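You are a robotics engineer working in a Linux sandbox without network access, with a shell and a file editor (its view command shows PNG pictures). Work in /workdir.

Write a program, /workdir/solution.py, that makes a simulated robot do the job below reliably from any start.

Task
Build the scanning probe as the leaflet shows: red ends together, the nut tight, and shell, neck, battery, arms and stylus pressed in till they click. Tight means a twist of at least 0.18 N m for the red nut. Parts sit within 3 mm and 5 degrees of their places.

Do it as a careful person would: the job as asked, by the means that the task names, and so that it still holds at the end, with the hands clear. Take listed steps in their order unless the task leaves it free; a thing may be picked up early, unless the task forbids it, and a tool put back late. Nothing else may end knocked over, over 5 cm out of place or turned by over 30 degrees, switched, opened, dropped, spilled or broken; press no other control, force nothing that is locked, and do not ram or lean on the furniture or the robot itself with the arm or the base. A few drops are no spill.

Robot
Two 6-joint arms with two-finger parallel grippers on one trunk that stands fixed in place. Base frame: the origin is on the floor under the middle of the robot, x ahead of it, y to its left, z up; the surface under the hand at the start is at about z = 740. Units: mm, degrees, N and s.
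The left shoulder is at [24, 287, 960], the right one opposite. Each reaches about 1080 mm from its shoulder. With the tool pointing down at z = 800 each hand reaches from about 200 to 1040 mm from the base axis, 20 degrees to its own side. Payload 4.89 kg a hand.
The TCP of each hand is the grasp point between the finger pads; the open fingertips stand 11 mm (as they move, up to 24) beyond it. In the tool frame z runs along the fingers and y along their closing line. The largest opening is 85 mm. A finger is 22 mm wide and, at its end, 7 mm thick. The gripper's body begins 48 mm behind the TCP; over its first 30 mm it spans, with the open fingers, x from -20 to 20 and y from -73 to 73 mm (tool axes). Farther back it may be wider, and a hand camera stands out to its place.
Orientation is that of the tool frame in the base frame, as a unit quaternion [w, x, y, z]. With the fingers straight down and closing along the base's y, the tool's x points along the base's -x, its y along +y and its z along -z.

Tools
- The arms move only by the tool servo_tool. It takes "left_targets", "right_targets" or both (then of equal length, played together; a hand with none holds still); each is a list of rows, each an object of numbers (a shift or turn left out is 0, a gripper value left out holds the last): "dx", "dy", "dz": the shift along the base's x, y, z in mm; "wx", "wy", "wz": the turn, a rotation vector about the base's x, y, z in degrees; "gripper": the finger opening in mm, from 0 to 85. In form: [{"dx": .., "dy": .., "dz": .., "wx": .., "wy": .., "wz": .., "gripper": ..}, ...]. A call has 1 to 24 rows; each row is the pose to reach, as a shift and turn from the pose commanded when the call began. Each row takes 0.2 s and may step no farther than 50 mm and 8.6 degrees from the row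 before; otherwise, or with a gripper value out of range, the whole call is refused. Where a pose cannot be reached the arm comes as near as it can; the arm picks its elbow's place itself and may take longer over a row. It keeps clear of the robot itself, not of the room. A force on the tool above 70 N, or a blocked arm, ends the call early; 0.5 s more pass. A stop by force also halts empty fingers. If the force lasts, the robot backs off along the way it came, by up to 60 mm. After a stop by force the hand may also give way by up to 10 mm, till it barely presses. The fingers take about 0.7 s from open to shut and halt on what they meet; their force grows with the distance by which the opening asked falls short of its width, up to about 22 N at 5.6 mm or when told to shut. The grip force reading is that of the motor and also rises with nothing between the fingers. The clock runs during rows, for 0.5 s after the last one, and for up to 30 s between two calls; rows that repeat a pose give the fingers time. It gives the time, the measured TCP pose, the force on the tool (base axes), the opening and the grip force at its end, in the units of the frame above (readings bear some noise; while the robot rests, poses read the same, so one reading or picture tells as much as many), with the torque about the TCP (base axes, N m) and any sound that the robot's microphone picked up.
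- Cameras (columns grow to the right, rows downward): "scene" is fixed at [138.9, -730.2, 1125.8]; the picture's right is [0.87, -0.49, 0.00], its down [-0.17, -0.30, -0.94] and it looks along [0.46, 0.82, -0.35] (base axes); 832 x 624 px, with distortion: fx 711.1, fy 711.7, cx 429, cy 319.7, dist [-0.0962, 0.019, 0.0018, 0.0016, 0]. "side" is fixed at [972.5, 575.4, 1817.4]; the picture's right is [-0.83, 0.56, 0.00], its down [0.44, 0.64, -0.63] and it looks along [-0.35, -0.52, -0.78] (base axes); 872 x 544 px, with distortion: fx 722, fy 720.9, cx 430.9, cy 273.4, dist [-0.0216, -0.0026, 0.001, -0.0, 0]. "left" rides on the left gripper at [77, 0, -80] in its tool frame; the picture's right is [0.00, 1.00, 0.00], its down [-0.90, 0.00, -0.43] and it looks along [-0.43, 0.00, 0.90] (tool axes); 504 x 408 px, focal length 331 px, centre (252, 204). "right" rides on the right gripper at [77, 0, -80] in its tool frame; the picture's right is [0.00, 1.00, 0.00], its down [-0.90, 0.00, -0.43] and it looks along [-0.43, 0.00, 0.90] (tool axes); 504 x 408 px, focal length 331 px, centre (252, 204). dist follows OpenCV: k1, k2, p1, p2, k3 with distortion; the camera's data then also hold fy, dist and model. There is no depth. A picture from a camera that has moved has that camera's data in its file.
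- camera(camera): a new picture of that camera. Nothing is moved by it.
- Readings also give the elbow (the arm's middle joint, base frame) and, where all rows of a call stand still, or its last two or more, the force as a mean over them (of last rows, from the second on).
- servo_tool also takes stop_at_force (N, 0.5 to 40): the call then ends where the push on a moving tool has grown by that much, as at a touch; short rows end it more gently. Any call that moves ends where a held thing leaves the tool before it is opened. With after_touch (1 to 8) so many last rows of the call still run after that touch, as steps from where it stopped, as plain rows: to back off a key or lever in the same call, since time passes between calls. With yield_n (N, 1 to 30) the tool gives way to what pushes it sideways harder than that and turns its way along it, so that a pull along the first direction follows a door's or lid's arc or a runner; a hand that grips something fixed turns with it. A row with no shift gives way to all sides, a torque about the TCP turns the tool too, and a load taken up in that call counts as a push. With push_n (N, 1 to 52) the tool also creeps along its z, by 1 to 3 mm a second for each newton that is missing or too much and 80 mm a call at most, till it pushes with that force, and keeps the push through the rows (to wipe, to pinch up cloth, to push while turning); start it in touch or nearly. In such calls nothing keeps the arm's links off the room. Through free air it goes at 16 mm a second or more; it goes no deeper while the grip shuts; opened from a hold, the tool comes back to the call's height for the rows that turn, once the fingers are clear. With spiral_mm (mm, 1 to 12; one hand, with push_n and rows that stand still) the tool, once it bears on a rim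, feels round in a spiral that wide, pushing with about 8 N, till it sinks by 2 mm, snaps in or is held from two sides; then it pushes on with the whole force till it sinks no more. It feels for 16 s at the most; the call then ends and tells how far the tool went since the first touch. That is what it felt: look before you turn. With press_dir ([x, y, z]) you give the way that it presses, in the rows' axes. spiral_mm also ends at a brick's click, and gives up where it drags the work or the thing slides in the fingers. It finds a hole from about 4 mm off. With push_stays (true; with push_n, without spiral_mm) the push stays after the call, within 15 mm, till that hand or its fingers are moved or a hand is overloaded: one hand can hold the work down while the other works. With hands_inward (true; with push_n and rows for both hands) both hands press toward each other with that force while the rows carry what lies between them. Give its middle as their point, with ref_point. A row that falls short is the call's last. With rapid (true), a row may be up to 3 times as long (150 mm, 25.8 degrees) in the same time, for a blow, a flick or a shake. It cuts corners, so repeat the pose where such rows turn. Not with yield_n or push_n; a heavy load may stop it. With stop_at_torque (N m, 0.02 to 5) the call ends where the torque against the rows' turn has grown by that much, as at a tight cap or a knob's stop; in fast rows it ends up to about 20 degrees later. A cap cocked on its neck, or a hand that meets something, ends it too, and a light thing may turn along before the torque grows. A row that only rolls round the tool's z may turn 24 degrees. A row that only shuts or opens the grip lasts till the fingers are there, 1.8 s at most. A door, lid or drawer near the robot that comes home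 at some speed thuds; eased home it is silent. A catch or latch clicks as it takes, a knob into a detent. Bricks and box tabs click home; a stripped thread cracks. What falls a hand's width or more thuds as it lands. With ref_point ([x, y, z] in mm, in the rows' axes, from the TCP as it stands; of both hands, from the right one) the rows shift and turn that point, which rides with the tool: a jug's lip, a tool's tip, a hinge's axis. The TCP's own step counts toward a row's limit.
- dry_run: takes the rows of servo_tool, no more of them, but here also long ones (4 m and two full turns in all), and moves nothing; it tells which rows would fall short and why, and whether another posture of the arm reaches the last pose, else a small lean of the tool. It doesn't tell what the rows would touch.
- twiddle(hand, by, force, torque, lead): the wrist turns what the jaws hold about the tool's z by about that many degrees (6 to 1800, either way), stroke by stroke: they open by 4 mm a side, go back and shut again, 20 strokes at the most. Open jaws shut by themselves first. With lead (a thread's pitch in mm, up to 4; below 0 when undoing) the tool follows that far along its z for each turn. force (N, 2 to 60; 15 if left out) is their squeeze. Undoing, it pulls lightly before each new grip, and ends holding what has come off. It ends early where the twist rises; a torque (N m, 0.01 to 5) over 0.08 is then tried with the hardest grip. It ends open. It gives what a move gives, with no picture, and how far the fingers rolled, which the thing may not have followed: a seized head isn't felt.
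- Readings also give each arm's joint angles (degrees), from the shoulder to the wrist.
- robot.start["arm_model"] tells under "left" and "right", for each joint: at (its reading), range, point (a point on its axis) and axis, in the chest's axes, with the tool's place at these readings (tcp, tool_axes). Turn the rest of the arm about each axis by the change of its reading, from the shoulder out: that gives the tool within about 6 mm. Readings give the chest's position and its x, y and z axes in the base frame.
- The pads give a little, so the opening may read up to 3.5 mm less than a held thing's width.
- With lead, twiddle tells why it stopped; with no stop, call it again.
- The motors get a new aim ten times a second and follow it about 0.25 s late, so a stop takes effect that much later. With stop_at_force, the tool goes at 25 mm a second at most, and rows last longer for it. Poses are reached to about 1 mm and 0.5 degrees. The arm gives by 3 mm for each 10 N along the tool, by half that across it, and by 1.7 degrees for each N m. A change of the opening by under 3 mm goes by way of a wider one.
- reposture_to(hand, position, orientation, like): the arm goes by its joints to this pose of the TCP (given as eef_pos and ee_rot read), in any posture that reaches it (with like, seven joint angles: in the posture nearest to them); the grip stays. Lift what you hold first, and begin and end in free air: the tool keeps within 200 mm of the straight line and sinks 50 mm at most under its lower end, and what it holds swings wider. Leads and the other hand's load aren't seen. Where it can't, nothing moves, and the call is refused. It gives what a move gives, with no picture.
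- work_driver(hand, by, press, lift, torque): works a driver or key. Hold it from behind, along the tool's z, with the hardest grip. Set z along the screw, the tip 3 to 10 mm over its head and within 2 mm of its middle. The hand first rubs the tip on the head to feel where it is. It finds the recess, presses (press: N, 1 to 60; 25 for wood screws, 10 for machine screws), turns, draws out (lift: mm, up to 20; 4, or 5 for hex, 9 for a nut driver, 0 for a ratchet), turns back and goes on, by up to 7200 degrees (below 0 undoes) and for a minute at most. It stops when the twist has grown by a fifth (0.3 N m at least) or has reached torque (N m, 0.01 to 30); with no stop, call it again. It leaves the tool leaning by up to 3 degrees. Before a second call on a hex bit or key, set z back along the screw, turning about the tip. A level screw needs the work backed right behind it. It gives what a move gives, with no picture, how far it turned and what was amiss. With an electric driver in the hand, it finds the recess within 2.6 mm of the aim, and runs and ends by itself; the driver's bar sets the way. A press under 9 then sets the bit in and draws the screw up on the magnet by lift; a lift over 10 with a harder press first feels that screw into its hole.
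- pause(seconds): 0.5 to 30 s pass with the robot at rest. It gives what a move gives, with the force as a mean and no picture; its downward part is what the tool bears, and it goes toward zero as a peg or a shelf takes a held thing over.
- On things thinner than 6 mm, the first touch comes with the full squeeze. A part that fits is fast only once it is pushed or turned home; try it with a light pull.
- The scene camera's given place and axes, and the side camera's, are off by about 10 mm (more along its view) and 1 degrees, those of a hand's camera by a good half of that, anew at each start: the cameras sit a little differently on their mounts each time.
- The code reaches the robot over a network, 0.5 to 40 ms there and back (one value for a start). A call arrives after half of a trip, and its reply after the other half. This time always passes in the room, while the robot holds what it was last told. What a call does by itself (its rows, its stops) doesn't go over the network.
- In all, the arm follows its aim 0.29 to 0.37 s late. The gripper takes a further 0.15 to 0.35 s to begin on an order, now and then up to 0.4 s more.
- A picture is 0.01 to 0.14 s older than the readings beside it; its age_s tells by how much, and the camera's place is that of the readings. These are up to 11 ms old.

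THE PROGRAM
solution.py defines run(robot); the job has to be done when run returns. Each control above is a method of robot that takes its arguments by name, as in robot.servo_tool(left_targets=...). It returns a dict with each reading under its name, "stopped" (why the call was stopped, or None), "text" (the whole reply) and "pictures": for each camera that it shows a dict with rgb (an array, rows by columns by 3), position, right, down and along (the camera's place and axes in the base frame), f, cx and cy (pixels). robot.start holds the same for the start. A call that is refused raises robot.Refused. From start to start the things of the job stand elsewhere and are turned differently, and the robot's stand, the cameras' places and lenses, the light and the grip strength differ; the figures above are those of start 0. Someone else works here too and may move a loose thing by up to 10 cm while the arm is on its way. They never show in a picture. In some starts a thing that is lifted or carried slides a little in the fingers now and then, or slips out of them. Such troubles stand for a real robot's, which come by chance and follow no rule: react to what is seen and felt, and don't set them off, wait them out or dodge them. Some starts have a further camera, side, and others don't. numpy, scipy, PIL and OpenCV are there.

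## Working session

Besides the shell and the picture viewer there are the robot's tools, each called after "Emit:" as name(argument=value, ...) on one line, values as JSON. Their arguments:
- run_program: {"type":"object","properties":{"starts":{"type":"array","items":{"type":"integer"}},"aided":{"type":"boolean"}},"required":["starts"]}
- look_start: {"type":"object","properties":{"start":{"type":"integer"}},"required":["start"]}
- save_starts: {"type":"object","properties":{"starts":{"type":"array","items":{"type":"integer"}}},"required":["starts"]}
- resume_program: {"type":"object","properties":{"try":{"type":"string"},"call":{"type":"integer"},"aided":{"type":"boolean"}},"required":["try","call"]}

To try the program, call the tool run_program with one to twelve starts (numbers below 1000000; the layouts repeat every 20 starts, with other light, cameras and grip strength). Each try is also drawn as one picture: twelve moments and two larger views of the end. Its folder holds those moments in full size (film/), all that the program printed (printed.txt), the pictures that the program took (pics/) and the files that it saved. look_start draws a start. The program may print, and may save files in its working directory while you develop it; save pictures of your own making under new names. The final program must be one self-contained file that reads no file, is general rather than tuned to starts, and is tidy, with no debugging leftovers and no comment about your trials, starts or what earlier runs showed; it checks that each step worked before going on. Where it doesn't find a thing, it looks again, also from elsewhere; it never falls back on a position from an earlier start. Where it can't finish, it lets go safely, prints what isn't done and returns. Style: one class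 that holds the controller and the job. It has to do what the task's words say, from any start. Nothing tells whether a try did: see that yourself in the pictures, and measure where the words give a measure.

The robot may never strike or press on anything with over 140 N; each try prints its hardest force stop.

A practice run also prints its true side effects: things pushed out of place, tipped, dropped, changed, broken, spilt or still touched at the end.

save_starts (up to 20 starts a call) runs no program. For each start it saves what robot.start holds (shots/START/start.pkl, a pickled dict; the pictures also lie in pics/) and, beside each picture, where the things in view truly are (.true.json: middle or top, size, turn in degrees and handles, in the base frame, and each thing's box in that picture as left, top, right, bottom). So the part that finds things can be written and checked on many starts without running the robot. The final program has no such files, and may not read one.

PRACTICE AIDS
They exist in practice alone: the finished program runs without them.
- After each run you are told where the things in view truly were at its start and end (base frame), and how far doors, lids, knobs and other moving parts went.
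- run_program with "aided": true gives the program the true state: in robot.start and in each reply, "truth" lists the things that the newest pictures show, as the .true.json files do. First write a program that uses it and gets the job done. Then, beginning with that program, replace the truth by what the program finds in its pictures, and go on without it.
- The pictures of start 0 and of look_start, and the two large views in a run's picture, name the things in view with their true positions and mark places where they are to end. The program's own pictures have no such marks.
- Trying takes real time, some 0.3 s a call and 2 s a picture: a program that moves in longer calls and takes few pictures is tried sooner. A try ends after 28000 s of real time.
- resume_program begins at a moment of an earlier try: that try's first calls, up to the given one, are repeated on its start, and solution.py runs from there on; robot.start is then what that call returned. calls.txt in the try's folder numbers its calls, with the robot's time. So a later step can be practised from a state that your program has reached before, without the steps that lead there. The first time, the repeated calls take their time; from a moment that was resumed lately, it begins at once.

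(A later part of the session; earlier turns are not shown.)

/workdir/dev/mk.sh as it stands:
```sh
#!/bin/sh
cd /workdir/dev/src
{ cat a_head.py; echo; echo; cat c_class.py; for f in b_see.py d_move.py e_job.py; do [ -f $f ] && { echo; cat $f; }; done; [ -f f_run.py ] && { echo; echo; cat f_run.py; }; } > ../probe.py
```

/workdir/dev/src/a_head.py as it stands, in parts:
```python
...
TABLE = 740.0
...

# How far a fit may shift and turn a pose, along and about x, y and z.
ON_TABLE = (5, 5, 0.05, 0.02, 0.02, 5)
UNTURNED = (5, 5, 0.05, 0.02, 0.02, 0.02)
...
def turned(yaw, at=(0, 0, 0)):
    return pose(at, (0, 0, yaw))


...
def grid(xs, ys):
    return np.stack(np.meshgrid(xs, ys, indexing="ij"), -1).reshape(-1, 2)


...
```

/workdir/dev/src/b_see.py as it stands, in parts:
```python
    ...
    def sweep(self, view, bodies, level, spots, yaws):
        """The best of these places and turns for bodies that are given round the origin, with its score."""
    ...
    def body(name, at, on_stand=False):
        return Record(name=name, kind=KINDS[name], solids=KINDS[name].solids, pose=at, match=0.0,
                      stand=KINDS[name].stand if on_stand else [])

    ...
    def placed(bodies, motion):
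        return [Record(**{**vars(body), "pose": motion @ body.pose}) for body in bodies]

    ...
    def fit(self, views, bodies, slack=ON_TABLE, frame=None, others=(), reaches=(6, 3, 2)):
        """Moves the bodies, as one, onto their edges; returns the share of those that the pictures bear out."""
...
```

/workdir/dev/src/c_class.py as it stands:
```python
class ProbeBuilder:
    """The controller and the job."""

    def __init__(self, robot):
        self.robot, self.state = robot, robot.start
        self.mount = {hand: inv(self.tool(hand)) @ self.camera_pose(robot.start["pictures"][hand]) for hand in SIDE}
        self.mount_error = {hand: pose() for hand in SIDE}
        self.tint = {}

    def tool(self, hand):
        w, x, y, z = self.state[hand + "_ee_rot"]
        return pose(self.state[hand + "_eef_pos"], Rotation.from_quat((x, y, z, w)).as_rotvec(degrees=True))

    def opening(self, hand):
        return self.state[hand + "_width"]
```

```bash
cd /workdir/dev/src; cat b_see.py; cat ../t_find.py
```

```text
    # ---- Pictures ----

    def look(self, hand):
        return self.view_of(hand, self.robot.camera(camera=hand)["pictures"][hand])

    @staticmethod
    def camera_pose(picture):
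        matrix = pose(picture["position"])
        left, _, right = np.linalg.svd(np.c_[picture["right"], picture["down"], picture["along"]])
        matrix[:3, :3] = left @ right
        return matrix

    def view_of(self, hand, picture):
        camera = self.camera_pose(picture)
        tool = camera @ inv(self.mount[hand])
        half, tip = self.opening(hand) / 2, finger_reach(self.opening(hand))
        fingers = [box(thick, out - half, -80, tip - back, at=(0, side * (out + half) / 2, 0))
                   for side in (1, -1) for thick, out, back in ((24, half + 9, 0), (29, half + 17, 18),
                                                                (32, half + 40, 36), (40, 85, 52))]
        return Record(hand=hand, rgb=picture["rgb"].astype(np.float32), camera=camera, tool=tool, focal=picture["f"],
                      centre=np.array([picture["cx"], picture["cy"]]) - 0.5, colours=None,
                      sharp=cv2.GaussianBlur(picture["rgb"].astype(np.float32), (0, 0), 0.6),
                      fingers=Record(pose=tool, solids=fingers))

    def eye(self, view):
        return view.camera @ self.mount_error[view.hand]

    def project(self, view, points):
        seen = moved(inv(self.eye(view)), points)
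        return seen[..., :2] / np.maximum(seen[..., 2:], 5) * view.focal + view.centre

    @staticmethod
    def tones(view):
        """Brightness, blueness and greenness of each pixel, as logarithms."""
        mix = np.float32([[1 / 3, 1 / 3, 1 / 3], [-1, 0, 1], [-0.5, 1, -0.5]])
        return np.log(view.sharp + 6) @ mix.T

    def colours(self, view):
        """How well each pixel shows each colour, judged against the table; the frame and fingers are unknown."""
        if view.colours is None:
            tones, tint = self.tones(view), self.tint[view.hand]
            blue, green = tones[..., 1] - tint[0], tones[..., 2] - tint[1]
            light = tones[..., 0] - np.percentile(tones[..., 0][np.abs(blue) <= max(0.06, np.abs(blue).min())], 60)
            maps = np.ones((ANY + 1,) + light.shape, np.float32)
            maps[BARE] = ramp(np.abs(blue), 0.2, 0.1) * ramp(np.abs(green), 0.12, 0.06) * ramp(light, -1.2, -0.8)
            maps[PLAIN] = ramp(blue, -0.1, -0.2) * ramp(blue, -0.9, -0.7) * ramp(np.abs(green), 0.2, 0.1)
            maps[DARK] = ramp(light, -0.3, -0.7)
            maps[RED] = cv2.dilate(ramp(blue, -0.6, -0.9) * ramp(green, -0.05, -0.15), None)
            maps[BLUE] = ramp(blue, 0.05, 0.2)
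            maps[GREEN] = cv2.dilate(ramp(green, 0.08, 0.2) * ramp(blue, -0.9, -0.7), None)
            maps[YELLOW] = ramp(green, 0.05, 0.15) * ramp(blue, -0.6, -0.8)
            unknown = np.ones(light.shape, np.uint8)
            unknown[1:-1, 1:-1] = 0
            for solid in view.fingers.solids:
                self.paint(unknown, self.project(view, moved(view.tool, solid.corners)), 1)
            maps[:, unknown > 0] = 0.25
            view.colours = maps
        return view.colours

    @staticmethod
    def paint(image, points, value):
        cv2.fillConvexPoly(image, cv2.convexHull(np.int32(np.round(points * 4))), value, shift=2)

    @staticmethod
    def sample(image, pixels, *layer):
        columns = np.clip(np.rint(pixels[..., 0]).astype(int), 0, image.shape[-1] - 1)
        rows = np.clip(np.rint(pixels[..., 1]).astype(int), 0, image.shape[-2] - 1)
        return image[(*layer, rows, columns)]

    # ---- Finding things by their colours ----

    def probes(self, view, bodies, middle):
        """Pixels at which the bodies should show each colour, with a band of bare table round them."""
        cell = 1.5 * view.focal / norm(middle - view.camera[:3, 3])
        solids = [(solid, moved(body.pose, solid.corners)) for body in bodies for solid in body.solids + body.stand]
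        solids.sort(key=lambda pair: pair[1][:, 2].max())
        cells = self.project(view, np.concatenate([corners for _, corners in solids])) / cell
        origin = cells.min(0) - 6
        label = np.zeros(np.clip(np.ptp(cells, axis=0)[::-1].astype(int) + 13, 1, 400), np.uint8)
        outlines = np.split(cells - origin, np.cumsum([len(corners) for _, corners in solids]))
        for (solid, corners), outline in zip(solids, outlines):
            low, high = corners[:, 2].min(), corners[:, 2].max()
            self.paint(label, outline, solid.side)
            self.paint(label, outline[corners[:, 2] >= high - max(0.2 * (high - low), 0.1)], solid.top)
        gap = cv2.distanceTransform(np.uint8(label == 0), cv2.DIST_L2, 3)
        label[(gap > 1.2) & (gap < 4)] = BARE
        cells = cv2.findNonZero(label).reshape(-1, 2)
        colours = label[cells[:, 1], cells[:, 0]]
        groups = {colour: cells[colours == colour] for colour in range(BARE, ANY)}
        return {colour: (group[::1 + len(group) // 60] + origin) * cell
                for colour, group in groups.items() if len(group) > 3}

    def sweep(self, view, bodies, level, spots, yaws):
        """The best of these places and turns for bodies that are given round the origin, with its score."""
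        maps, best = self.colours(view), Record(score=0.0, spot=spots[0], yaw=yaws[0], view=view)
        middle = np.r_[spots.mean(0), level]
        shifts = self.project(view, np.c_[spots, np.full(len(spots), level)]) - self.project(view, middle)
        for yaw in yaws:
            probes = self.probes(view, self.placed(bodies, turned(yaw, np.r_[middle[:2], TABLE])), middle)
            shares = [self.sample(maps, shifts[:, None] + pixels, colour).mean(1) for colour, pixels in probes.items()]
            scores = np.prod(shares, 0) ** (2 / max(len(shares), 2))
            if scores.max() > best.score:
                best = Record(score=scores.max(), spot=spots[scores.argmax()], yaw=yaw, view=view)
        return best

    def promise(self, view, bodies, cue):
        """Rates each pixel as the bodies' middle: in a patch of about their size, with their colours nearby."""
        maps, outline = self.colours(view), np.float32(self.outline(bodies)[:, :2])
        scale = view.focal / (view.camera[2, 3] - TABLE)
        size = scale * np.sqrt(cv2.contourArea(cv2.convexHull(outline)))
        thing = maps[cue] if cue else 1 - maps[BARE] - 0.4 * (maps[ANY] < 0.5)
        inner, outer = (cv2.blur(cv2.blur(thing, span), span)
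                        for span in ((int(0.7 * size) | 1,) * 2, (int(1.8 * size) | 1,) * 2))
        rating = (inner - outer) * (maps[ANY] > 0.5)
        window = (int(2.4 * scale * norm(outline, axis=1).max()),) * 2
        for colour in {solid.side for body in bodies for solid in body.solids} & {RED, BLUE, GREEN}:
            rating *= cv2.blur(np.float32(maps[colour] > 0.5), window) > 1e-6
        return rating

    def search(self, views, bodies, sides, cue, taken):
        """The likeliest pose, clear of the taken bodies, for bodies that are given round the origin."""
        outline = self.outline(bodies)
        radius, level = norm(outline[:, :2], axis=1).max(), TABLE + 0.7 * outline[:, 2].max()
        step = max(15.0, 600 / radius) if sides < 12 else 0
        yaws = np.linspace(0, 360 / sides, int(np.ceil(360 / sides / step)) if step else 1, endpoint=False)
        pitch = np.clip(radius / 12, 3, 6)
        spots = grid(np.arange(200, 1080, pitch), np.arange(-650, 650, pitch))
        spots = spots[~self.covered(taken, spots, 8)]
        patches = []
        for view in views:
            pixels = self.project(view, np.c_[spots, np.full(len(spots), level)])
            rating = self.sample(self.promise(view, bodies, cue), pixels)
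            while rating.max() > 0.03:
                distance = norm(spots - spots[rating.argmax()], axis=1)
                patches.append((rating.max(), view, spots[distance < 12 + 0.4 * radius]))
                rating[distance < 12 + 0.8 * radius] = 0
        patches.sort(key=lambda patch: -patch[0])
        rough = [self.sweep(view, bodies, level, seeds, yaws) for _, view, seeds in patches[:16]]
        best, near = Record(score=0.0, bodies=[]), grid(np.arange(-6, 7, 1.5), np.arange(-6, 7, 1.5))
        for match in sorted(rough, key=lambda match: -match.score)[:4]:
            for flip in (0, 180) if sides == 1 else (0,):
                turns = match.yaw + flip + np.linspace(-0.6, 0.6, 7 if step else 1) * step
                fine = self.sweep(match.view, bodies, level, match.spot + near, turns)
                found = self.placed(bodies, turned(fine.yaw, np.r_[fine.spot, TABLE]))
                edges = self.fit([match.view], found, ON_TABLE if step else UNTURNED, others=taken, reaches=(4, 2))
                if fine.score * edges > best.score:
                    best = Record(score=fine.score * edges, bodies=found, colour=fine.score, edges=edges)
        return best

    @staticmethod
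    def body(name, at, on_stand=False):
        return Record(name=name, kind=KINDS[name], solids=KINDS[name].solids, pose=at, match=0.0,
                      stand=KINDS[name].stand if on_stand else [])

    @staticmethod
    def placed(bodies, motion):
        return [Record(**{**vars(body), "pose": motion @ body.pose}) for body in bodies]

    @staticmethod
    def outline(bodies):
        """Points along all edges of the bodies and their stands."""
        points = [np.zeros((0, 3))]
        for body in bodies:
            ends = np.concatenate([solid.edges[:, :2] for solid in body.solids + body.stand])
            long = ends[norm(ends[:, 1] - ends[:, 0], axis=1) > 10]
            between = np.linspace(long[:, 0], long[:, 1], 12).reshape(-1, 3)
            points.append(moved(body.pose, np.r_[ends[::3, 0], between]))
        return np.concatenate(points)

    def covered(self, bodies, spots, margin):
        """Which of the spots on the table lie under one of the bodies."""
        under = np.zeros(len(spots), bool)
        for body in bodies:
            hull = cv2.convexHull(np.float32(self.outline([body])[:, :2]))
            low, high = hull.min((0, 1)) - margin, hull.max((0, 1)) + margin
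            for index in np.flatnonzero(((spots > low) & (spots < high)).all(1)):
                under[index] |= cv2.pointPolygonTest(hull, tuple(map(float, spots[index])), True) > -margin
        return under

    # ---- Measuring things by their edges ----

    def hidden(self, body, points, eye, inset):
        """Which of the points the body hides from the eye, with its solids shrunk by inset."""
        points, eye = moved(inv(body.pose), points), moved(inv(body.pose), eye)
        rays, hides = unit(points - eye), np.zeros(len(points), bool)
        for solid in body.solids + getattr(body, "stand", []):
            middle = solid.corners.mean(0)
            near = ~hides & (norm(np.cross(rays, middle - eye), axis=1) < norm(solid.corners - middle, axis=1).max() - inset)
            here = points[near] @ solid.normals.T - solid.levels + inset
            there = solid.normals @ eye - solid.levels + inset
            cross = here / np.where(np.abs(here - there) < 1e-9, 1e-9, here - there)
            enter = np.where(here > 0, np.where(there > 0, 2, cross), 0).max(1)
            hides[near] = enter < np.where((there > 0) & (here <= 0), cross, 1).min(1)
        return hides

    def trace(self, view, body, others):
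        """Points, three pixels apart, on the body's edges that the picture should show."""
        eye = self.eye(view)[:3, 3]
        edges = np.concatenate([solid.edges for solid in body.solids])
        facing = np.einsum("efk,ek->ef", edges[:, 2:], moved(inv(body.pose), eye) - edges[:, 0]) > 0
        creased = np.concatenate([solid.creased for solid in body.solids])
        ends = edges[(facing[:, 0] != facing[:, 1]) | (creased & facing[:, 0]), :2]
        runs = np.diff(self.project(view, moved(body.pose, ends)), axis=1)[:, 0]
        lengths = np.minimum(norm(runs, axis=1), 600)
        stations = np.arange(1.5, lengths.sum(), 3)
        edge = np.searchsorted(np.cumsum(lengths), stations)
        back = ((np.cumsum(lengths)[edge] - stations) / lengths[edge])[:, None]
        points = ends[edge, 0] * back + ends[edge, 1] * (1 - back)
        world = moved(body.pose, points)
        pixels = self.project(view, world)
        seen = ((pixels > 4) & (pixels < 2 * view.centre - 4)).all(1)
        for other in [view.fingers] + others + [body]:
            seen[seen] = ~self.hidden(other, world[seen], eye, 0.25 if other is body else -0.7)
        return Record(view=view, body=body, points=points[seen], pixels=pixels[seen], along=unit(runs[edge[seen]]))

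    @staticmethod
    def snap(trace, reach):
        """Finds, across each traced point, the nearest strong edge within reach pixels."""
        trace.across = trace.along[:, ::-1] * (-1, 1)
        offsets = np.arange(-reach - 1, reach + 1.01, 0.25)
        line = trace.pixels[:, None] + offsets[:, None] * trace.across[:, None]
        profile = np.mean([cv2.remap(trace.view.sharp, np.float32(line + aside * trace.along[:, None]), None,
                                     cv2.INTER_CUBIC, borderMode=cv2.BORDER_REPLICATE) for aside in (-1, 0, 1)], 0)
        slope, offsets = norm(profile[:, 4:] - profile[:, :-4], axis=2), offsets[3:-3]
        before, here, after = slope[:, :-2], slope[:, 1:-1], slope[:, 2:]
        merit = ((here >= before) & (here > after)) * here * np.exp(-(1.06 * offsets / reach) ** 2)
        peak = np.arange(len(merit)), merit.argmax(1)
        bend = np.minimum(before[peak] - 2 * here[peak] + after[peak], -1e-6)
        trace.offset = offsets[peak[1]] + 0.25 * np.clip(0.5 * (before[peak] - after[peak]) / bend, -1, 1)
        contrast = here[peak] / np.sqrt(np.maximum(profile.mean((1, 2)), 25) / 100)
        trace.weight = ramp(contrast, 4, 16) * (merit[peak] > 0)
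        trace.found = trace.pixels + trace.offset[:, None] * trace.across
        return trace

    def measure(self, views, bodies, others, reach):
        traces = [self.trace(view, body, [other for other in bodies + others if other is not body])
                  for view in views for body in bodies]
        return [self.snap(trace, reach) for trace in traces if len(trace.points)]

    def residuals(self, trace, frame):
        """How far the found edges lie off the model, and how that grows as the body or the camera moves."""
        eye, world = self.eye(trace.view), moved(trace.body.pose, trace.points)
        seen = moved(inv(eye), world)
        slant = (seen[:, :2] / seen[:, 2:] * trace.across).sum(1)
        by_seen = np.c_[trace.across, -slant] * trace.view.focal / seen[:, 2:]
        by_frame = by_seen @ eye[:3, :3].T @ frame[:3, :3]
        by_body = np.c_[by_frame, np.radians(np.cross(moved(inv(frame), world), by_frame))]
        by_camera = np.c_[-by_seen, np.radians(np.cross(by_seen, seen))]
        return ((self.project(trace.view, world) - trace.found) * trace.across).sum(1), by_body, by_camera

    @staticmethod
    def trust(trace, errors, scale):
        weights = trace.weight / (1 + (errors / scale) ** 2) ** 2
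        return weights / (1 + weights.sum() / 150)

    def fit(self, views, bodies, slack=ON_TABLE, frame=None, others=(), reaches=(6, 3, 2)):
        """Moves the bodies, as one, onto their edges; returns the share of those that the pictures bear out."""
        frame = pose(bodies[0].pose[:3, 3]) if frame is None else frame
        starts, change, prior = [body.pose for body in bodies], np.zeros(6), np.array(slack, float) ** -2
        for reach in reaches:
            traces = self.measure(views, bodies, list(others), reach)
            for scale in (reach / 2, reach / 3, reach / 4):
                curvature, slope = np.diag(prior), prior * change
                for trace in traces:
                    errors, growth, _ = self.residuals(trace, frame)
                    weighted = growth.T * self.trust(trace, errors, scale)
                    curvature, slope = curvature + weighted @ growth, slope + weighted @ errors
                change = change - np.linalg.solve(curvature, slope)
                for body, start in zip(bodies, starts):
                    body.pose = frame @ pose(change[:3], change[3:]) @ inv(frame) @ start
        hits = sum(((trace.weight > 0.3) & (np.abs(self.residuals(trace, frame)[0]) < 0.8)).sum() for trace in traces)
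        return hits / (sum(len(trace.points) for trace in traces) + 10)

    def adjust_mount(self, hand, traces):
        """Finds the camera's true place on the hand, and those of the traced bodies, from all traces together."""
        bodies = list({id(trace.body): trace.body for trace in traces}.values())
        columns = {id(body): 6 + 6 * index + np.arange(6) for index, body in enumerate(bodies)}
        prior = np.r_[(5, 5, 8, 1, 1, 1), np.tile(ON_TABLE, len(bodies))] ** -2.0
        for scale in (30, 10, 3, 1, 0.6, 0.6):
            curvature, slope = np.diag(prior), np.zeros(len(prior))
            for trace in traces:
                errors, by_body, by_camera = self.residuals(trace, pose(trace.body.pose[:3, 3]))
                growth, index = np.c_[by_camera, by_body], np.r_[:6, columns[id(trace.body)]]
                weighted = growth.T * self.trust(trace, errors, scale)
                curvature[np.ix_(index, index)] += weighted @ growth
                slope[index] += weighted @ errors
            change = -np.linalg.solve(curvature, slope)
            self.mount_error[hand] = self.mount_error[hand] @ pose(change[:3], change[3:6])
            for body in bodies:
                shift, spin = change[columns[id(body)]].reshape(2, 3)
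                body.pose = pose(body.pose[:3, 3] + shift * (1, 1, 0), spin * UP) @ pose(-body.pose[:3, 3]) @ body.pose
import sys,time,pickle; from probe import *; from truth import truth
np.set_printoptions(precision=1,suppress=True,linewidth=200)
def make(s):
    st=pickle.load(open(f'/workdir/shots/{s%20}/start.pkl','rb')); b=ProbeBuilder(Record(start=st)); return b
def load(b,path,h):
    P,l=pickle.load(open(path,'rb')); b.state=l; return b.view_of(h,P)
def tint(b,views):
    for h in SIDE:
        t=np.concatenate([b.tones(v)[::4,::4,1:].reshape(-1,2) for v in views if v.hand==h]); m=np.percentile(t[:,0],70)
        b.tint[h]=np.median(t[np.abs(t[:,0]-m)<0.08],0)
if __name__=='__main__':
  for s in map(int,sys.argv[1:]):
    b=make(s); views=[load(b,f'/workdir/runs/010_start{s}/s{k}_{h}.pkl',h) for k in range(4) for h in SIDE]; tint(b,views)
    T=truth(s); taken=[]; out=[]; t0=time.time()
    for name,k in KINDS.items():
        m=b.search(views,[b.body(name,r,True) for r in k.rests],k.sides,k.cue,taken)
        if not m.bodies: out.append(name+' NONE!!!'); continue
        taken+=m.bodies; bd=m.bodies[0]
        o=b.outline([b.body(name,pose())]); c=moved(bd.pose,(o.min(0)+o.max(0))/2)
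        e,ty=min((norm(p[:2]-c[:2]),y) for a,p,y,_ in T if a==name)
        ty=0 if name in('arm','stylus') else ty
        per=360/k.sides; dy=(yaw_of(bd.pose)-ty+per/2)%per-per/2 if k.sides<12 else 0
        out.append(f"{name[:3]} {m.colour*100:.0f} {m.edges*100:.0f} e{e:.0f} a{dy:.0f}"+('!!!' if e>18 or abs(dy)>8 else ''))
    print(s,'|'.join(out),round(time.time()-t0,1))
```

View /workdir/start0/pics/000_scene.png

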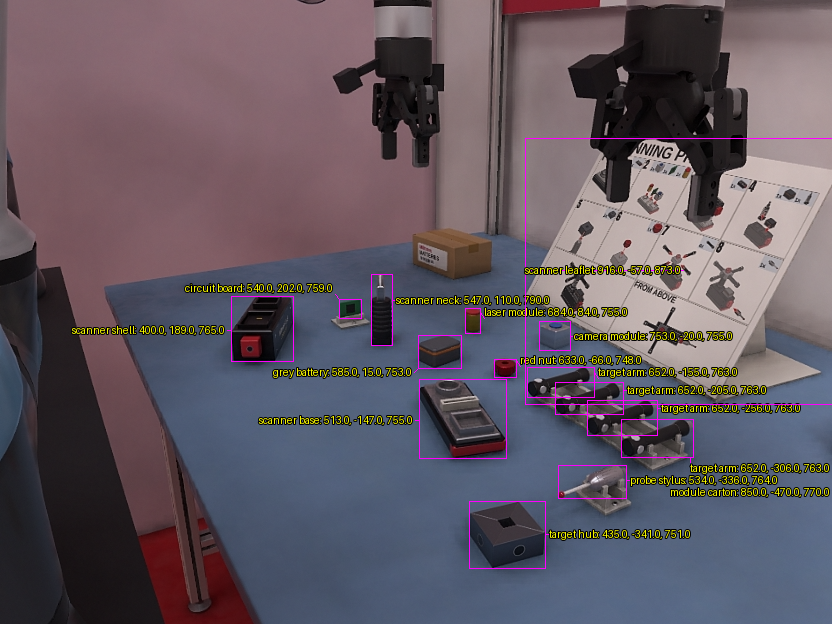

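```bash
cd /workdir; cat dev/exlib.py; cat dev/ex2.py | head -120; cat solution.py; cat dev/truth.py; ls runs
```

```text
import numpy as np, time, pickle
from scipy.spatial.transform import Rotation as Rot
from PIL import Image
np.set_printoptions(precision=2,suppress=True,linewidth=200)
DOWN=np.diag([-1.,1,-1])
def turn(v): return Rot.from_rotvec(np.array(v,float),degrees=True).as_matrix()
def vec(R): return Rot.from_matrix(R).as_rotvec(degrees=True)
def Rz(a): return turn([0,0,a])
def Ry(a): return turn([0,a,0])
def Rx(a): return turn([a,0,0])
def frame(yaw,pitch=0): return Rz(yaw)@Ry(pitch)@DOWN
CAMP=np.array([77.2,0,-80.5]); CAMA=np.array([-0.43,0,0.9028])
J=[0,1,3,4,5,6]
class X:
    def __init__(s,robot):
        s.r=robot; s.last=robot.start; s.n=0
        s.model=robot.start.get('arm_model') or pickle.load(open('/workdir/shots/0/start.pkl','rb'))['arm_model']
    def pose(s,h):
        q=s.last[h+'_ee_rot']; return np.array(s.last[h+'_eef_pos'],float),Rot.from_quat([q[1],q[2],q[3],q[0]]).as_matrix()
    def split(s,R):
        z=R[:,2]; ax=np.cross([0,0,-1.],z); n=np.linalg.norm(ax)
        lean=ax/max(n,1e-9)*np.degrees(np.arctan2(n,-z[2]))
        M=turn(-lean)@R@DOWN
        return lean,np.degrees(np.arctan2(M[1,0],M[0,0]))
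    def unwrap(s,h,p,yaw):
        sg=1 if h=='left' else -1
        d=np.array(p[:2])-[60,420*sg]
        mid=np.degrees(np.arctan2(d[1],d[0]))+sg*np.degrees(np.arcsin(min(1,127/np.linalg.norm(d))))
        return mid+(yaw-mid+180)%360-180
    def call(s,h,path,p0,R0,g=None,**kw):
        rows=[]
        for p,R in path:
            v=p-p0; u=vec(R@R0.T)
            row={a:float(b) for a,b in zip(('dx','dy','dz','wx','wy','wz'),(*v,*u))}
            if g is not None: row['gripper']=float(g)
            rows.append(row)
        s.last=s.r.servo_tool(**{h+'_targets':rows},**kw); s.note(); return s.last
    def note(s):
        known=('time','left_','right_','chest','left joints','right joints')
        ex=[l for l in s.last['text'].split('\n') if not l.startswith(known)]
        ex=[l for l in ex if 'changed by as much' not in l and 'stops so far' not in l]
        if ex: print('   NOTE',s.last.get('time'),ex)
    def go(s,h,p=None,R=None,g=None,step=45,astep=8,hold=0,**kw):
        p0,R0=s.pose(h)
        p=p0 if p is None else np.array(p,float); R=R0 if R is None else R
        l0,y0=s.split(R0); l1,y1=s.split(R); q=s.last[h+'_joint angles']
        yq=(q[6]-q[0])*(1 if h=='left' else -1); y0=yq+(y0-yq+180)%360-180; y1=s.unwrap(h,p,y1)
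        n=max(1,int(np.ceil(max(np.linalg.norm(p-p0)/step,(np.linalg.norm(l1-l0)+abs(y1-y0))/astep))))
        path=[(p0+(p-p0)*t,turn(l0+(l1-l0)*t)@Rz(y0+(y1-y0)*t)@DOWN) for t in np.arange(1,n+1)/n]+[(p,R)]*hold
        while path:
            part,path=path[:20],path[20:]
            s.call(h,part,p0,R0,g,**kw); p0,R0=part[-1]
            if s.last['stopped']: return s.last
        e=np.linalg.norm(s.pose(h)[0]-p)
        if e>5 and not kw: print('   SHORT',h,p,s.pose(h)[0],s.last[h+'_joint angles'])
        return s.last
    def rel(s,h,d=(0,0,0),w=(0,0,0),n=1,g=None,hold=0,**kw):
        return s.call(h,[(np.array(d,float)*i/n,turn(np.array(w,float)*i/n)) for i in list(range(1,n+1))+[n]*hold],np.zeros(3),np.eye(3),g,**kw)
    def fine(s,h,p,R,g=None):
        s.go(h,p,R,g,hold=1)
        for i in range(2):
            p0,R0=s.pose(h)
            if np.linalg.norm(p-p0)<0.25 and np.linalg.norm(vec(R@R0.T))<0.2: break
            s.go(h,p,R,hold=1)
    def over(s,h,p,R,z=900,g=None):
        q=s.pose(h)[0]
        if q[2]<z-1: s.go(h,[q[0],q[1],z])
        s.go(h,[p[0],p[1],max(z,p[2])],R,g)
        s.go(h,p,R,hold=2)
    def pic(s,h,name):
        r=s.r.camera(camera=h); P=r['pictures'][h]
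        Image.fromarray(P['rgb']).save(name+'.png')
        pickle.dump((P,{k:v for k,v in s.last.items() if k!='pictures'}),open(name+'.pkl','wb')); return P
    def look(s,h,target,R,dist,name,g=None,z=900):
        c=np.array(target,float)-dist*(R@CAMA)
        s.over(h,c-R@CAMP,R,z,g=g); return s.pic(h,name)
    def st(s,h,tag=''):
        l=s.last; print(tag,'t',l['time'],'p',l[h+'_eef_pos'],'w',vec(s.pose(h)[1]@DOWN),'F',l[h+'_ft_force'],l.get(h+'_mean force'),'T',l[h+'_ft_torque'],'open',l[h+'_width'],l[h+'_gripper_force'],'STOP' if l['stopped'] else '')
import sys; sys.path.insert(0,'/workdir/dev')
from exlib import *
import eng, fit4
from eng import NS
K,DIMS=pickle.load(open('/workdir/dev/dims.pkl','rb'))
def body(n,t,yaw,sig=(3,3,.3,.01,.01,3)):
    b=fit4.body(n); b.p=DIMS[n][0]; b.sh=eng.shape(b.fn(NS(**b.p))); b.t=np.array(t,float); b.t0=b.t.copy(); b.R=b.R0=Rz(yaw) if np.ndim(yaw)==0 else yaw; b.sig=np.array(sig,float); return b
def yawof(b): return np.degrees(np.arctan2(b.R[1,0],b.R[0,0]))
def tip(w): return 24-57*(1-np.sqrt(1-(w/114-0.1)**2))
class Y(X):
    def view(s,h,name):
        s.pic(h,name); return eng.load(name+'.pkl',h)
    def fit(s,views,bs,reaches=(6,3,2,2)):
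        eng.bundle(views,K,bs,reaches,np.full(9,1e-3),verbose=False)
        for b in bs: print('fit',b.name,b.t,vec(b.R@Rz(-yawof(b))),round(yawof(b),2))
    def grip(s,h,g,n=1): s.rel(h,g=g,n=n)
    def pick(s,h,xy,yaw,w,ztip,R=None,z=900,extra=16):
        p=np.array([xy[0],xy[1],ztip+tip(w)]); R=frame(yaw) if R is None else R
        s.over(h,p+[0,0,40],R,z,g=min(85,w+extra)); s.fine(h,p+[0,0,25],R); s.go(h,p,R,stop_at_force=8); s.fine(h,p,R); s.st(h,'at')
        s.grip(h,0); s.rel(h,n=2); s.st(h,'gripped'); off=s.pose(h)
        s.go(h,p+[0,0,30],R,step=10,hold=2); s.st(h,'lifted'); return off
    def down(s,h,d,step,n,tag,lim=25):
        for i in range(n):
            s.rel(h,np.array(d)*step,hold=2); s.st(h,tag)
            if np.linalg.norm(s.last[h+'_ft_force'])>lim: break
import sys; sys.path.insert(0,'/workdir/dev')
from ex2 import *
def run(robot):
    x=Y(robot); T0=time.time(); H=('left','right'); print(T0%10000)
    def both(T,step=70,astep=18):
        P={}; n=1
        for h,(p,R) in zip(H,T):
            p0,R0=x.pose(h); l0,y0=x.split(R0); l1,y1=x.split(R); q=x.last[h+'_joint angles']
            yq=(q[6]-q[0])*(1 if h=='left' else -1); y0=yq+(y0-yq+180)%360-180; y1=x.unwrap(h,p,y1)
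            n=max(n,int(np.ceil(max(np.linalg.norm(p-p0)/step,(np.linalg.norm(l1-l0)+abs(y1-y0))/astep)))); P[h]=(p0,R0,np.array(p,float),l0,l1,y0,y1)
        rows={h+'_targets':[{a:float(b) for a,b in zip(('dx','dy','dz','wx','wy','wz'),(*((p-p0)*t),*vec(turn(l0+(l1-l0)*t)@Rz(y0+(y1-y0)*t)@DOWN@R0.T)))} for t in list(np.arange(1,n+1)/n)+[1,1]] for h,(p0,R0,p,l0,l1,y0,y1) in P.items()}
        x.last=robot.servo_tool(rapid=True,**rows); x.note()
        for h,(p,R) in zip(H,T): print(h,x.last['time'],x.pose(h)[0]-p,vec(x.pose(h)[1]@R.T),round(time.time()-T0,1))
    truth=list(robot.start['truth']); k=0
    def shoot():
        nonlocal k
        for h in H:
            r=robot.camera(camera=h); P=r['pictures'][h]; truth.extend(r.get('truth',[]))
            pickle.dump((P,{a:v for a,v in x.last.items() if a!='pictures'}),open(f's{k}_{h}.pkl','wb')); Image.fromarray(P['rgb']).save(f's{k}_{h}.png')
        k+=1
    for X_,yl,yr in ((700,330,-110),(700,110,-330),(480,110,-330),(480,330,-110)):
        both([([X_,yl,1050],frame(0,14)),([X_,yr,1050],frame(0,14))]); shoot()
    bd=np.array([t for t in truth if t['name']=='circuit board'][0]['centre']); st=bd+[10,-538,0]
    for yaw,pitch,d in ((0,0,200),(80,10,170),(-80,10,170)):
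        T=[]
        for h,c in zip(H,(bd,st)):
            R=frame(yaw,pitch); T.append((c-d*(R@CAMA)-R@CAMP+[0,0,30],R))
        both(T); shoot()
    pickle.dump(truth,open('truth.pkl','wb')); print('real',time.time()-T0)
import json,glob,numpy as np
SH={'scanner base':'base','laser module':'laser','camera module':'camera','circuit board':'board','target hub':'hub','scanner shell':'shell','scanner neck':'neck','grey battery':'battery','red nut':'nut','probe stylus':'stylus','target arm':'arm','scanner leaflet':'leaflet'}
def truth(n):
    T={}
    for f in glob.glob(f'/workdir/shots/{n%20}/pics/*.true.json'):
        for t in json.load(open(f))['things']: T[(SH.get(t['name'],'carton'),tuple(t['centre']))]=t
    return [(a,np.array(p),t['yaw'],t['size']) for (a,p),t in sorted(T.items())]
002_start0
003_start0
004_start0
005_start0
006_start0
007_start0
008_start0
009_start0
010_start101
010_start102
010_start103
010_start104
010_start105
010_start106
010_start107
010_start108
010_start109
010_start110
010_start111
010_start112
```

```bash
cd /workdir/dev && python3 - <<'E'
import re
p='src/b_see.py'; s=open(p).read()
old=s[s.index("        patches.sort(key=lambda patch: -patch[0])"):s.index("    @staticmethod\n    def body(")]
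new='''        patches.sort(key=lambda patch: -patch[0])
        best, near, rough = Record(score=0.0, bodies=[]), grid(np.arange(-6, 7, 1.5), np.arange(-6, 7, 1.5)), []
        while patches and best.score < SURE:
            rough += [self.sweep(view, bodies, level, seeds, yaws) for _, view, seeds in patches[:24]]
            rough.sort(key=lambda match: -match.score)
            for match in rough[:4]:
                for flip in (0, 180) if sides == 1 else (0,):
                    turns = match.yaw + flip + np.linspace(-0.6, 0.6, 7 if step else 1) * step
                    fine = self.sweep(match.view, bodies, level, match.spot + near, turns)
                    found = self.placed(bodies, turned(fine.yaw, np.r_[fine.spot, TABLE]))
                    edges = self.fit([match.view], found, ON_TABLE if step else UNTURNED, others=taken, reaches=(4, 2))
                    if fine.score * edges > best.score:
                        best = Record(score=fine.score * edges, bodies=found, colour=fine.score, edges=edges)
            patches, rough = patches[24:], rough[4:]
        return best

'''
s=s.replace(old,new); open(p,'w').write(s)
p='src/a_head.py'; s=open(p).read()
s=s.replace("\n# How far a fit","SURE = 0.42  # a search ends at this score\n\n# How far a fit"); open(p,'w').write(s)
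E
sh mk.sh; (python3 t_find.py 101 102 103 104 105 106 > /tmp/a.txt &  python3 t_find.py 107 108 109 110 111 112 > /tmp/b.txt; wait); cat /tmp/a.txt /tmp/b.txt
```

```text
101 cam 81 75 e12 a1|boa 90 55 e2 a-1|she 75 55 e12 a-0|sty 80 75 e10 a0|arm 86 82 e10 a-0|nut 98 77 e12 a0|las 96 69 e11 a0|bas 99 62 e11 a-1|hub 94 80 e11 a-1|bat 98 74 e9 a-0|nec 96 61 e13 a5 24.1
102 cam 80 84 e9 a1|boa 96 67 e12 a-0|she 95 62 e12 a1|sty 83 75 e1 a1|arm 80 70 e3 a0|nut 95 76 e10 a0|las 98 78 e10 a0|bas 100 64 e12 a0|hub 84 75 e2 a0|bat 98 83 e13 a0|nec 93 57 e10 a-30!!! 23.9
103 cam 79 74 e6 a-2|boa 93 63 e6 a-4|she 87 54 e5 a-0|sty 84 82 e5 a0|arm 89 84 e4 a-0|nut 96 76 e4 a0|las 98 74 e6 a0|bas 100 78 e5 a0|hub 93 85 e6 a0|bat 97 84 e6 a0|nec 61 60 e7 a-5 24.0
104 cam 86 83 e7 a0|boa 94 71 e10 a0|she 93 68 e3 a-0|sty 72 67 e6 a0|arm 84 41 e3 a0|nut 94 75 e4 a0|las 100 68 e5 a0|bas 100 61 e6 a-0|hub 85 73 e3 a0|bat 98 81 e7 a-0|nec 95 66 e5 a-4 29.6
105 cam 73 76 e5 a-1|boa 93 66 e8 a0|she 88 84 e7 a-0|sty 80 72 e0 a1|arm 77 79 e1 a-0|nut 94 77 e3 a0|las 95 76 e10 a0|bas 100 87 e6 a-1|hub 95 84 e1 a1|bat 99 72 e3 a-1|nec 94 74 e2 a-2 20.0
106 cam 76 66 e5 a-1|boa 90 54 e7 a0|she 86 53 e5 a0|sty 81 66 e3 a1|arm 85 56 e7 a0|nut 94 76 e8 a0|las 95 67 e9 a0|bas 100 54 e6 a0|hub 87 86 e7 a0|bat 96 81 e3 a1|nec 96 67 e8 a3 16.4
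107 cam 78 82 e3 a1|boa 96 71 e15 a-1|she 95 58 e4 a-0|sty 83 70 e3 a-0|arm 85 52 e7 a-0|nut 96 77 e13 a0|las 98 71 e5 a0|bas 100 65 e6 a0|hub 89 85 e7 a-1|bat 99 78 e9 a0|nec 98 75 e5 a0 19.9
108 cam 76 69 e5 a-2|boa 94 60 e4 a1|she 91 62 e4 a-0|sty 68 65 e9 a0|arm 73 80 e3 a0|nut 96 78 e5 a0|las 98 73 e7 a0|bas 100 64 e3 a1|hub 93 78 e3 a1|bat 99 71 e4 a-0|nec 87 50 e7 a-19!!! 17.8
109 cam 83 82 e5 a-0|boa 86 58 e6 a1|she 76 54 e7 a3|sty 83 75 e2 a1|arm 78 73 e5 a1|nut 99 76 e3 a0|las 98 73 e8 a0|bas 100 86 e3 a1|hub 84 83 e3 a1|bat 95 88 e6 a1|nec 90 67 e4 a3 23.3
110 cam 82 76 e5 a1|boa 92 62 e7 a1|she 95 67 e6 a0|sty 55 64 e9 a1|arm 89 78 e5 a0|nut 92 75 e8 a0|las 100 69 e5 a0|bas 100 86 e4 a0|hub 81 85 e6 a-0|bat 98 72 e5 a1|nec 93 75 e7 a3 20.1
111 cam 85 80 e5 a-0|boa 90 59 e3 a-0|she 90 74 e3 a0|sty 95 71 e5 a0|arm 83 86 e5 a-0|nut 100 76 e5 a0|las 83 80 e11 a0|bas 100 77 e5 a0|hub 92 82 e5 a-0|bat 98 74 e5 a-2|nec 96 74 e5 a-0 19.8
112 cam 72 79 e6 a2|boa 92 67 e9 a-0|she 91 69 e6 a0|sty 97 70 e3 a-0|arm 90 80 e5 a-0|nut 99 71 e5 a0|las 100 78 e6 a0|bas 97 81 e5 a0|hub 96 81 e5 a-0|bat 99 87 e5 a0|nec 90 64 e5 a1 21.8
```

```bash
cd /workdir/runs/009_start0; ls | head -50; grep -n -i -B12 -A8 "pop" printed.txt | cut -c1-260 | head -80; tail -5 calls.txt | cut -c1-200
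```

```text
arm0_far.pkl
arm0_far.png
arm0_in.pkl
arm0_in.png
arm0_near.pkl
arm0_near.png
arm0_nearL.pkl
arm0_nearL.png
arm1_far.pkl
arm1_far.png
arm1_in.pkl
arm1_in.png
arm1_near.pkl
arm1_near.png
arm1_nearL.pkl
arm1_nearL.png
arm2_far.pkl
arm2_far.png
arm2_in.pkl
arm2_in.png
arm2_near.pkl
arm2_near.png
arm2_nearL.pkl
arm2_nearL.png
arm3_far.pkl
arm3_far.png
arm3_in.pkl
arm3_in.png
arm3_near.pkl
arm3_near.png
arm3_nearL.pkl
arm3_nearL.png
b1.pkl
b1.png
calls.txt
film
film.png
hub_above.pkl
hub_above.png
neck_above.pkl
neck_above.png
nk0.pkl
nk0.png
nk1.pkl
nk1.png
nk2.pkl
nk2.png
nose.pkl
nose.png
nut_0.pkl
44-turn a t 267.7 p [419.9, 13.7, 920.3] w [-0.23 -0.58 25.07] F [1.2, 2.5, 4.3] None T [0.05, 0.04, 0.04] open 26.6 21.7 
45-turn b t 269.8 p [419.4, 12.4, 919.6] w [  -0.26   -0.   -105.11] F [1.6, -1.7, 3.4] None T [0.0, -0.01, 0.02] open 26.6 21.6 
46-turn a t 284.1 p [419.9, 13.5, 919.1] w [-0.12 -0.46 25.18] F [2.3, 1.8, 4.4] None T [0.09, 0.04, 0.04] open 27.1 21.8 
47-turn b t 286.2 p [419.2, 12.4, 918.7] w [   0.13   -0.   -104.86] F [1.7, -1.4, 3.0] None T [-0.02, -0.05, 0.01] open 27.1 22.5 
48-turn a t 300.7 p [420.2, 13.2, 918.8] w [-0.23 -0.12 24.96] F [1.2, 2.2, 4.1] None T [0.13, -0.01, 0.01] open 26.8 21.8 
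49-turn b t 302.8 p [420.1, 13.0, 918.3] w [  -0.26   -0.   -104.95] F [-0.4, 0.6, 3.7] None T [0.03, 0.06, 0.03] open 26.8 22.0 
50-turn a t 317.3 p [419.9, 13.5, 918.4] w [ 0.12  0.   25.18] F [2.9, 4.5, 3.5] None T [0.08, -0.07, 0.05] open 26.8 21.6 
51-turn b t 319.4 p [418.8, 12.2, 917.5] w [  -0.     -0.   -104.95] F [-1.1, -1.0, 2.9] None T [0.02, -0.02, 0.04] open 26.8 21.9 
52-turn a t 333.9 p [419.6, 13.3, 917.3] w [ 0.    0.35 24.96] F [-1.4, 0.4, 3.3] None T [-0.01, 0.05, 0.01] open 26.5 21.1 
53-turn b t 336.0 p [419.8, 13.5, 916.7] w [   0.4     0.4  -105.11] F [0.3, 2.4, 3.8] None T [0.03, 0.01, 0.01] open 26.5 21.3 
54-   NOTE 350.4 ['stopped in row 9 (right hand): the torque grew by the amount asked; the commanded pose is now the measured one']
55-turn a t 350.4 p [419.5, 13.1, 915.4] w [ 0.    0.12 40.24] F [-0.6, -1.2, 1.3] None T [0.05, -0.03, -0.03] open 26.0 21.9 STOP
56:   NOTE 351.6 ['heard: pop']
57-pushed t 351.6 p [420.0, 13.4, 912.9] w [ 0.   0.  40.5] F [-2.8, -2.7, 12.0] [-2.05, -1.93, 10.65] T [-0.01, 0.04, 0.0] open 26.0 22.0 
58-tighten t 353.1 p [420.0, 13.4, 912.7] w [ 0.12 -0.23 37.45] F [-1.8, -0.6, 14.4] [-2.94, -2.43, 14.33] T [-0.02, 0.02, 0.01] open 26.0 21.9 
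59-tighten t 354.6 p [420.1, 13.6, 912.5] w [-0.12 -0.12 34.44] F [-2.3, 0.1, 13.6] [-2.99, -1.03, 13.96] T [-0.02, 0.01, 0.06] open 26.0 22.2 
60-tighten t 356.0 p [420.1, 13.6, 912.6] w [ 0.35  0.   31.43] F [-2.7, -0.6, 15.9] [-2.06, -1.47, 15.77] T [-0.05, 0.01, 0.05] open 26.0 21.4 
61-tighten t 357.5 p [420.0, 13.7, 912.6] w [ 0.12  0.   28.49] F [-0.8, -0.1, 12.6] [-2.07, -0.66, 14.95] T [0.03, -0.06, 0.03] open 26.0 21.7 
62-tighten t 359.0 p [420.2, 13.8, 912.3] w [ 0.   -0.23 25.54] F [-4.3, -3.5, 16.3] [-2.09, -1.35, 15.03] T [-0.08, 0.05, 0.08] open 26.0 21.9 
63-tighten t 360.4 p [420.0, 13.8, 912.2] w [-0.12 -0.23 22.37] F [-2.0, -0.5, 13.9] [-2.19, -0.41, 14.28] T [-0.01, 0.04, 0.06] open 26.0 21.7 
64-tighten t 361.9 p [420.1, 13.7, 911.6] w [ 0.12 -0.12 19.58] F [-1.8, -0.3, 15.5] [-1.87, -0.43, 15.06] T [0.02, 0.02, 0.1] open 26.4 21.8 
498 740.1 s servo_tool
499 741.0 s servo_tool
500 742.1 s servo_tool
501 743.5 s servo_tool
502 744.8 s servo_tool
```

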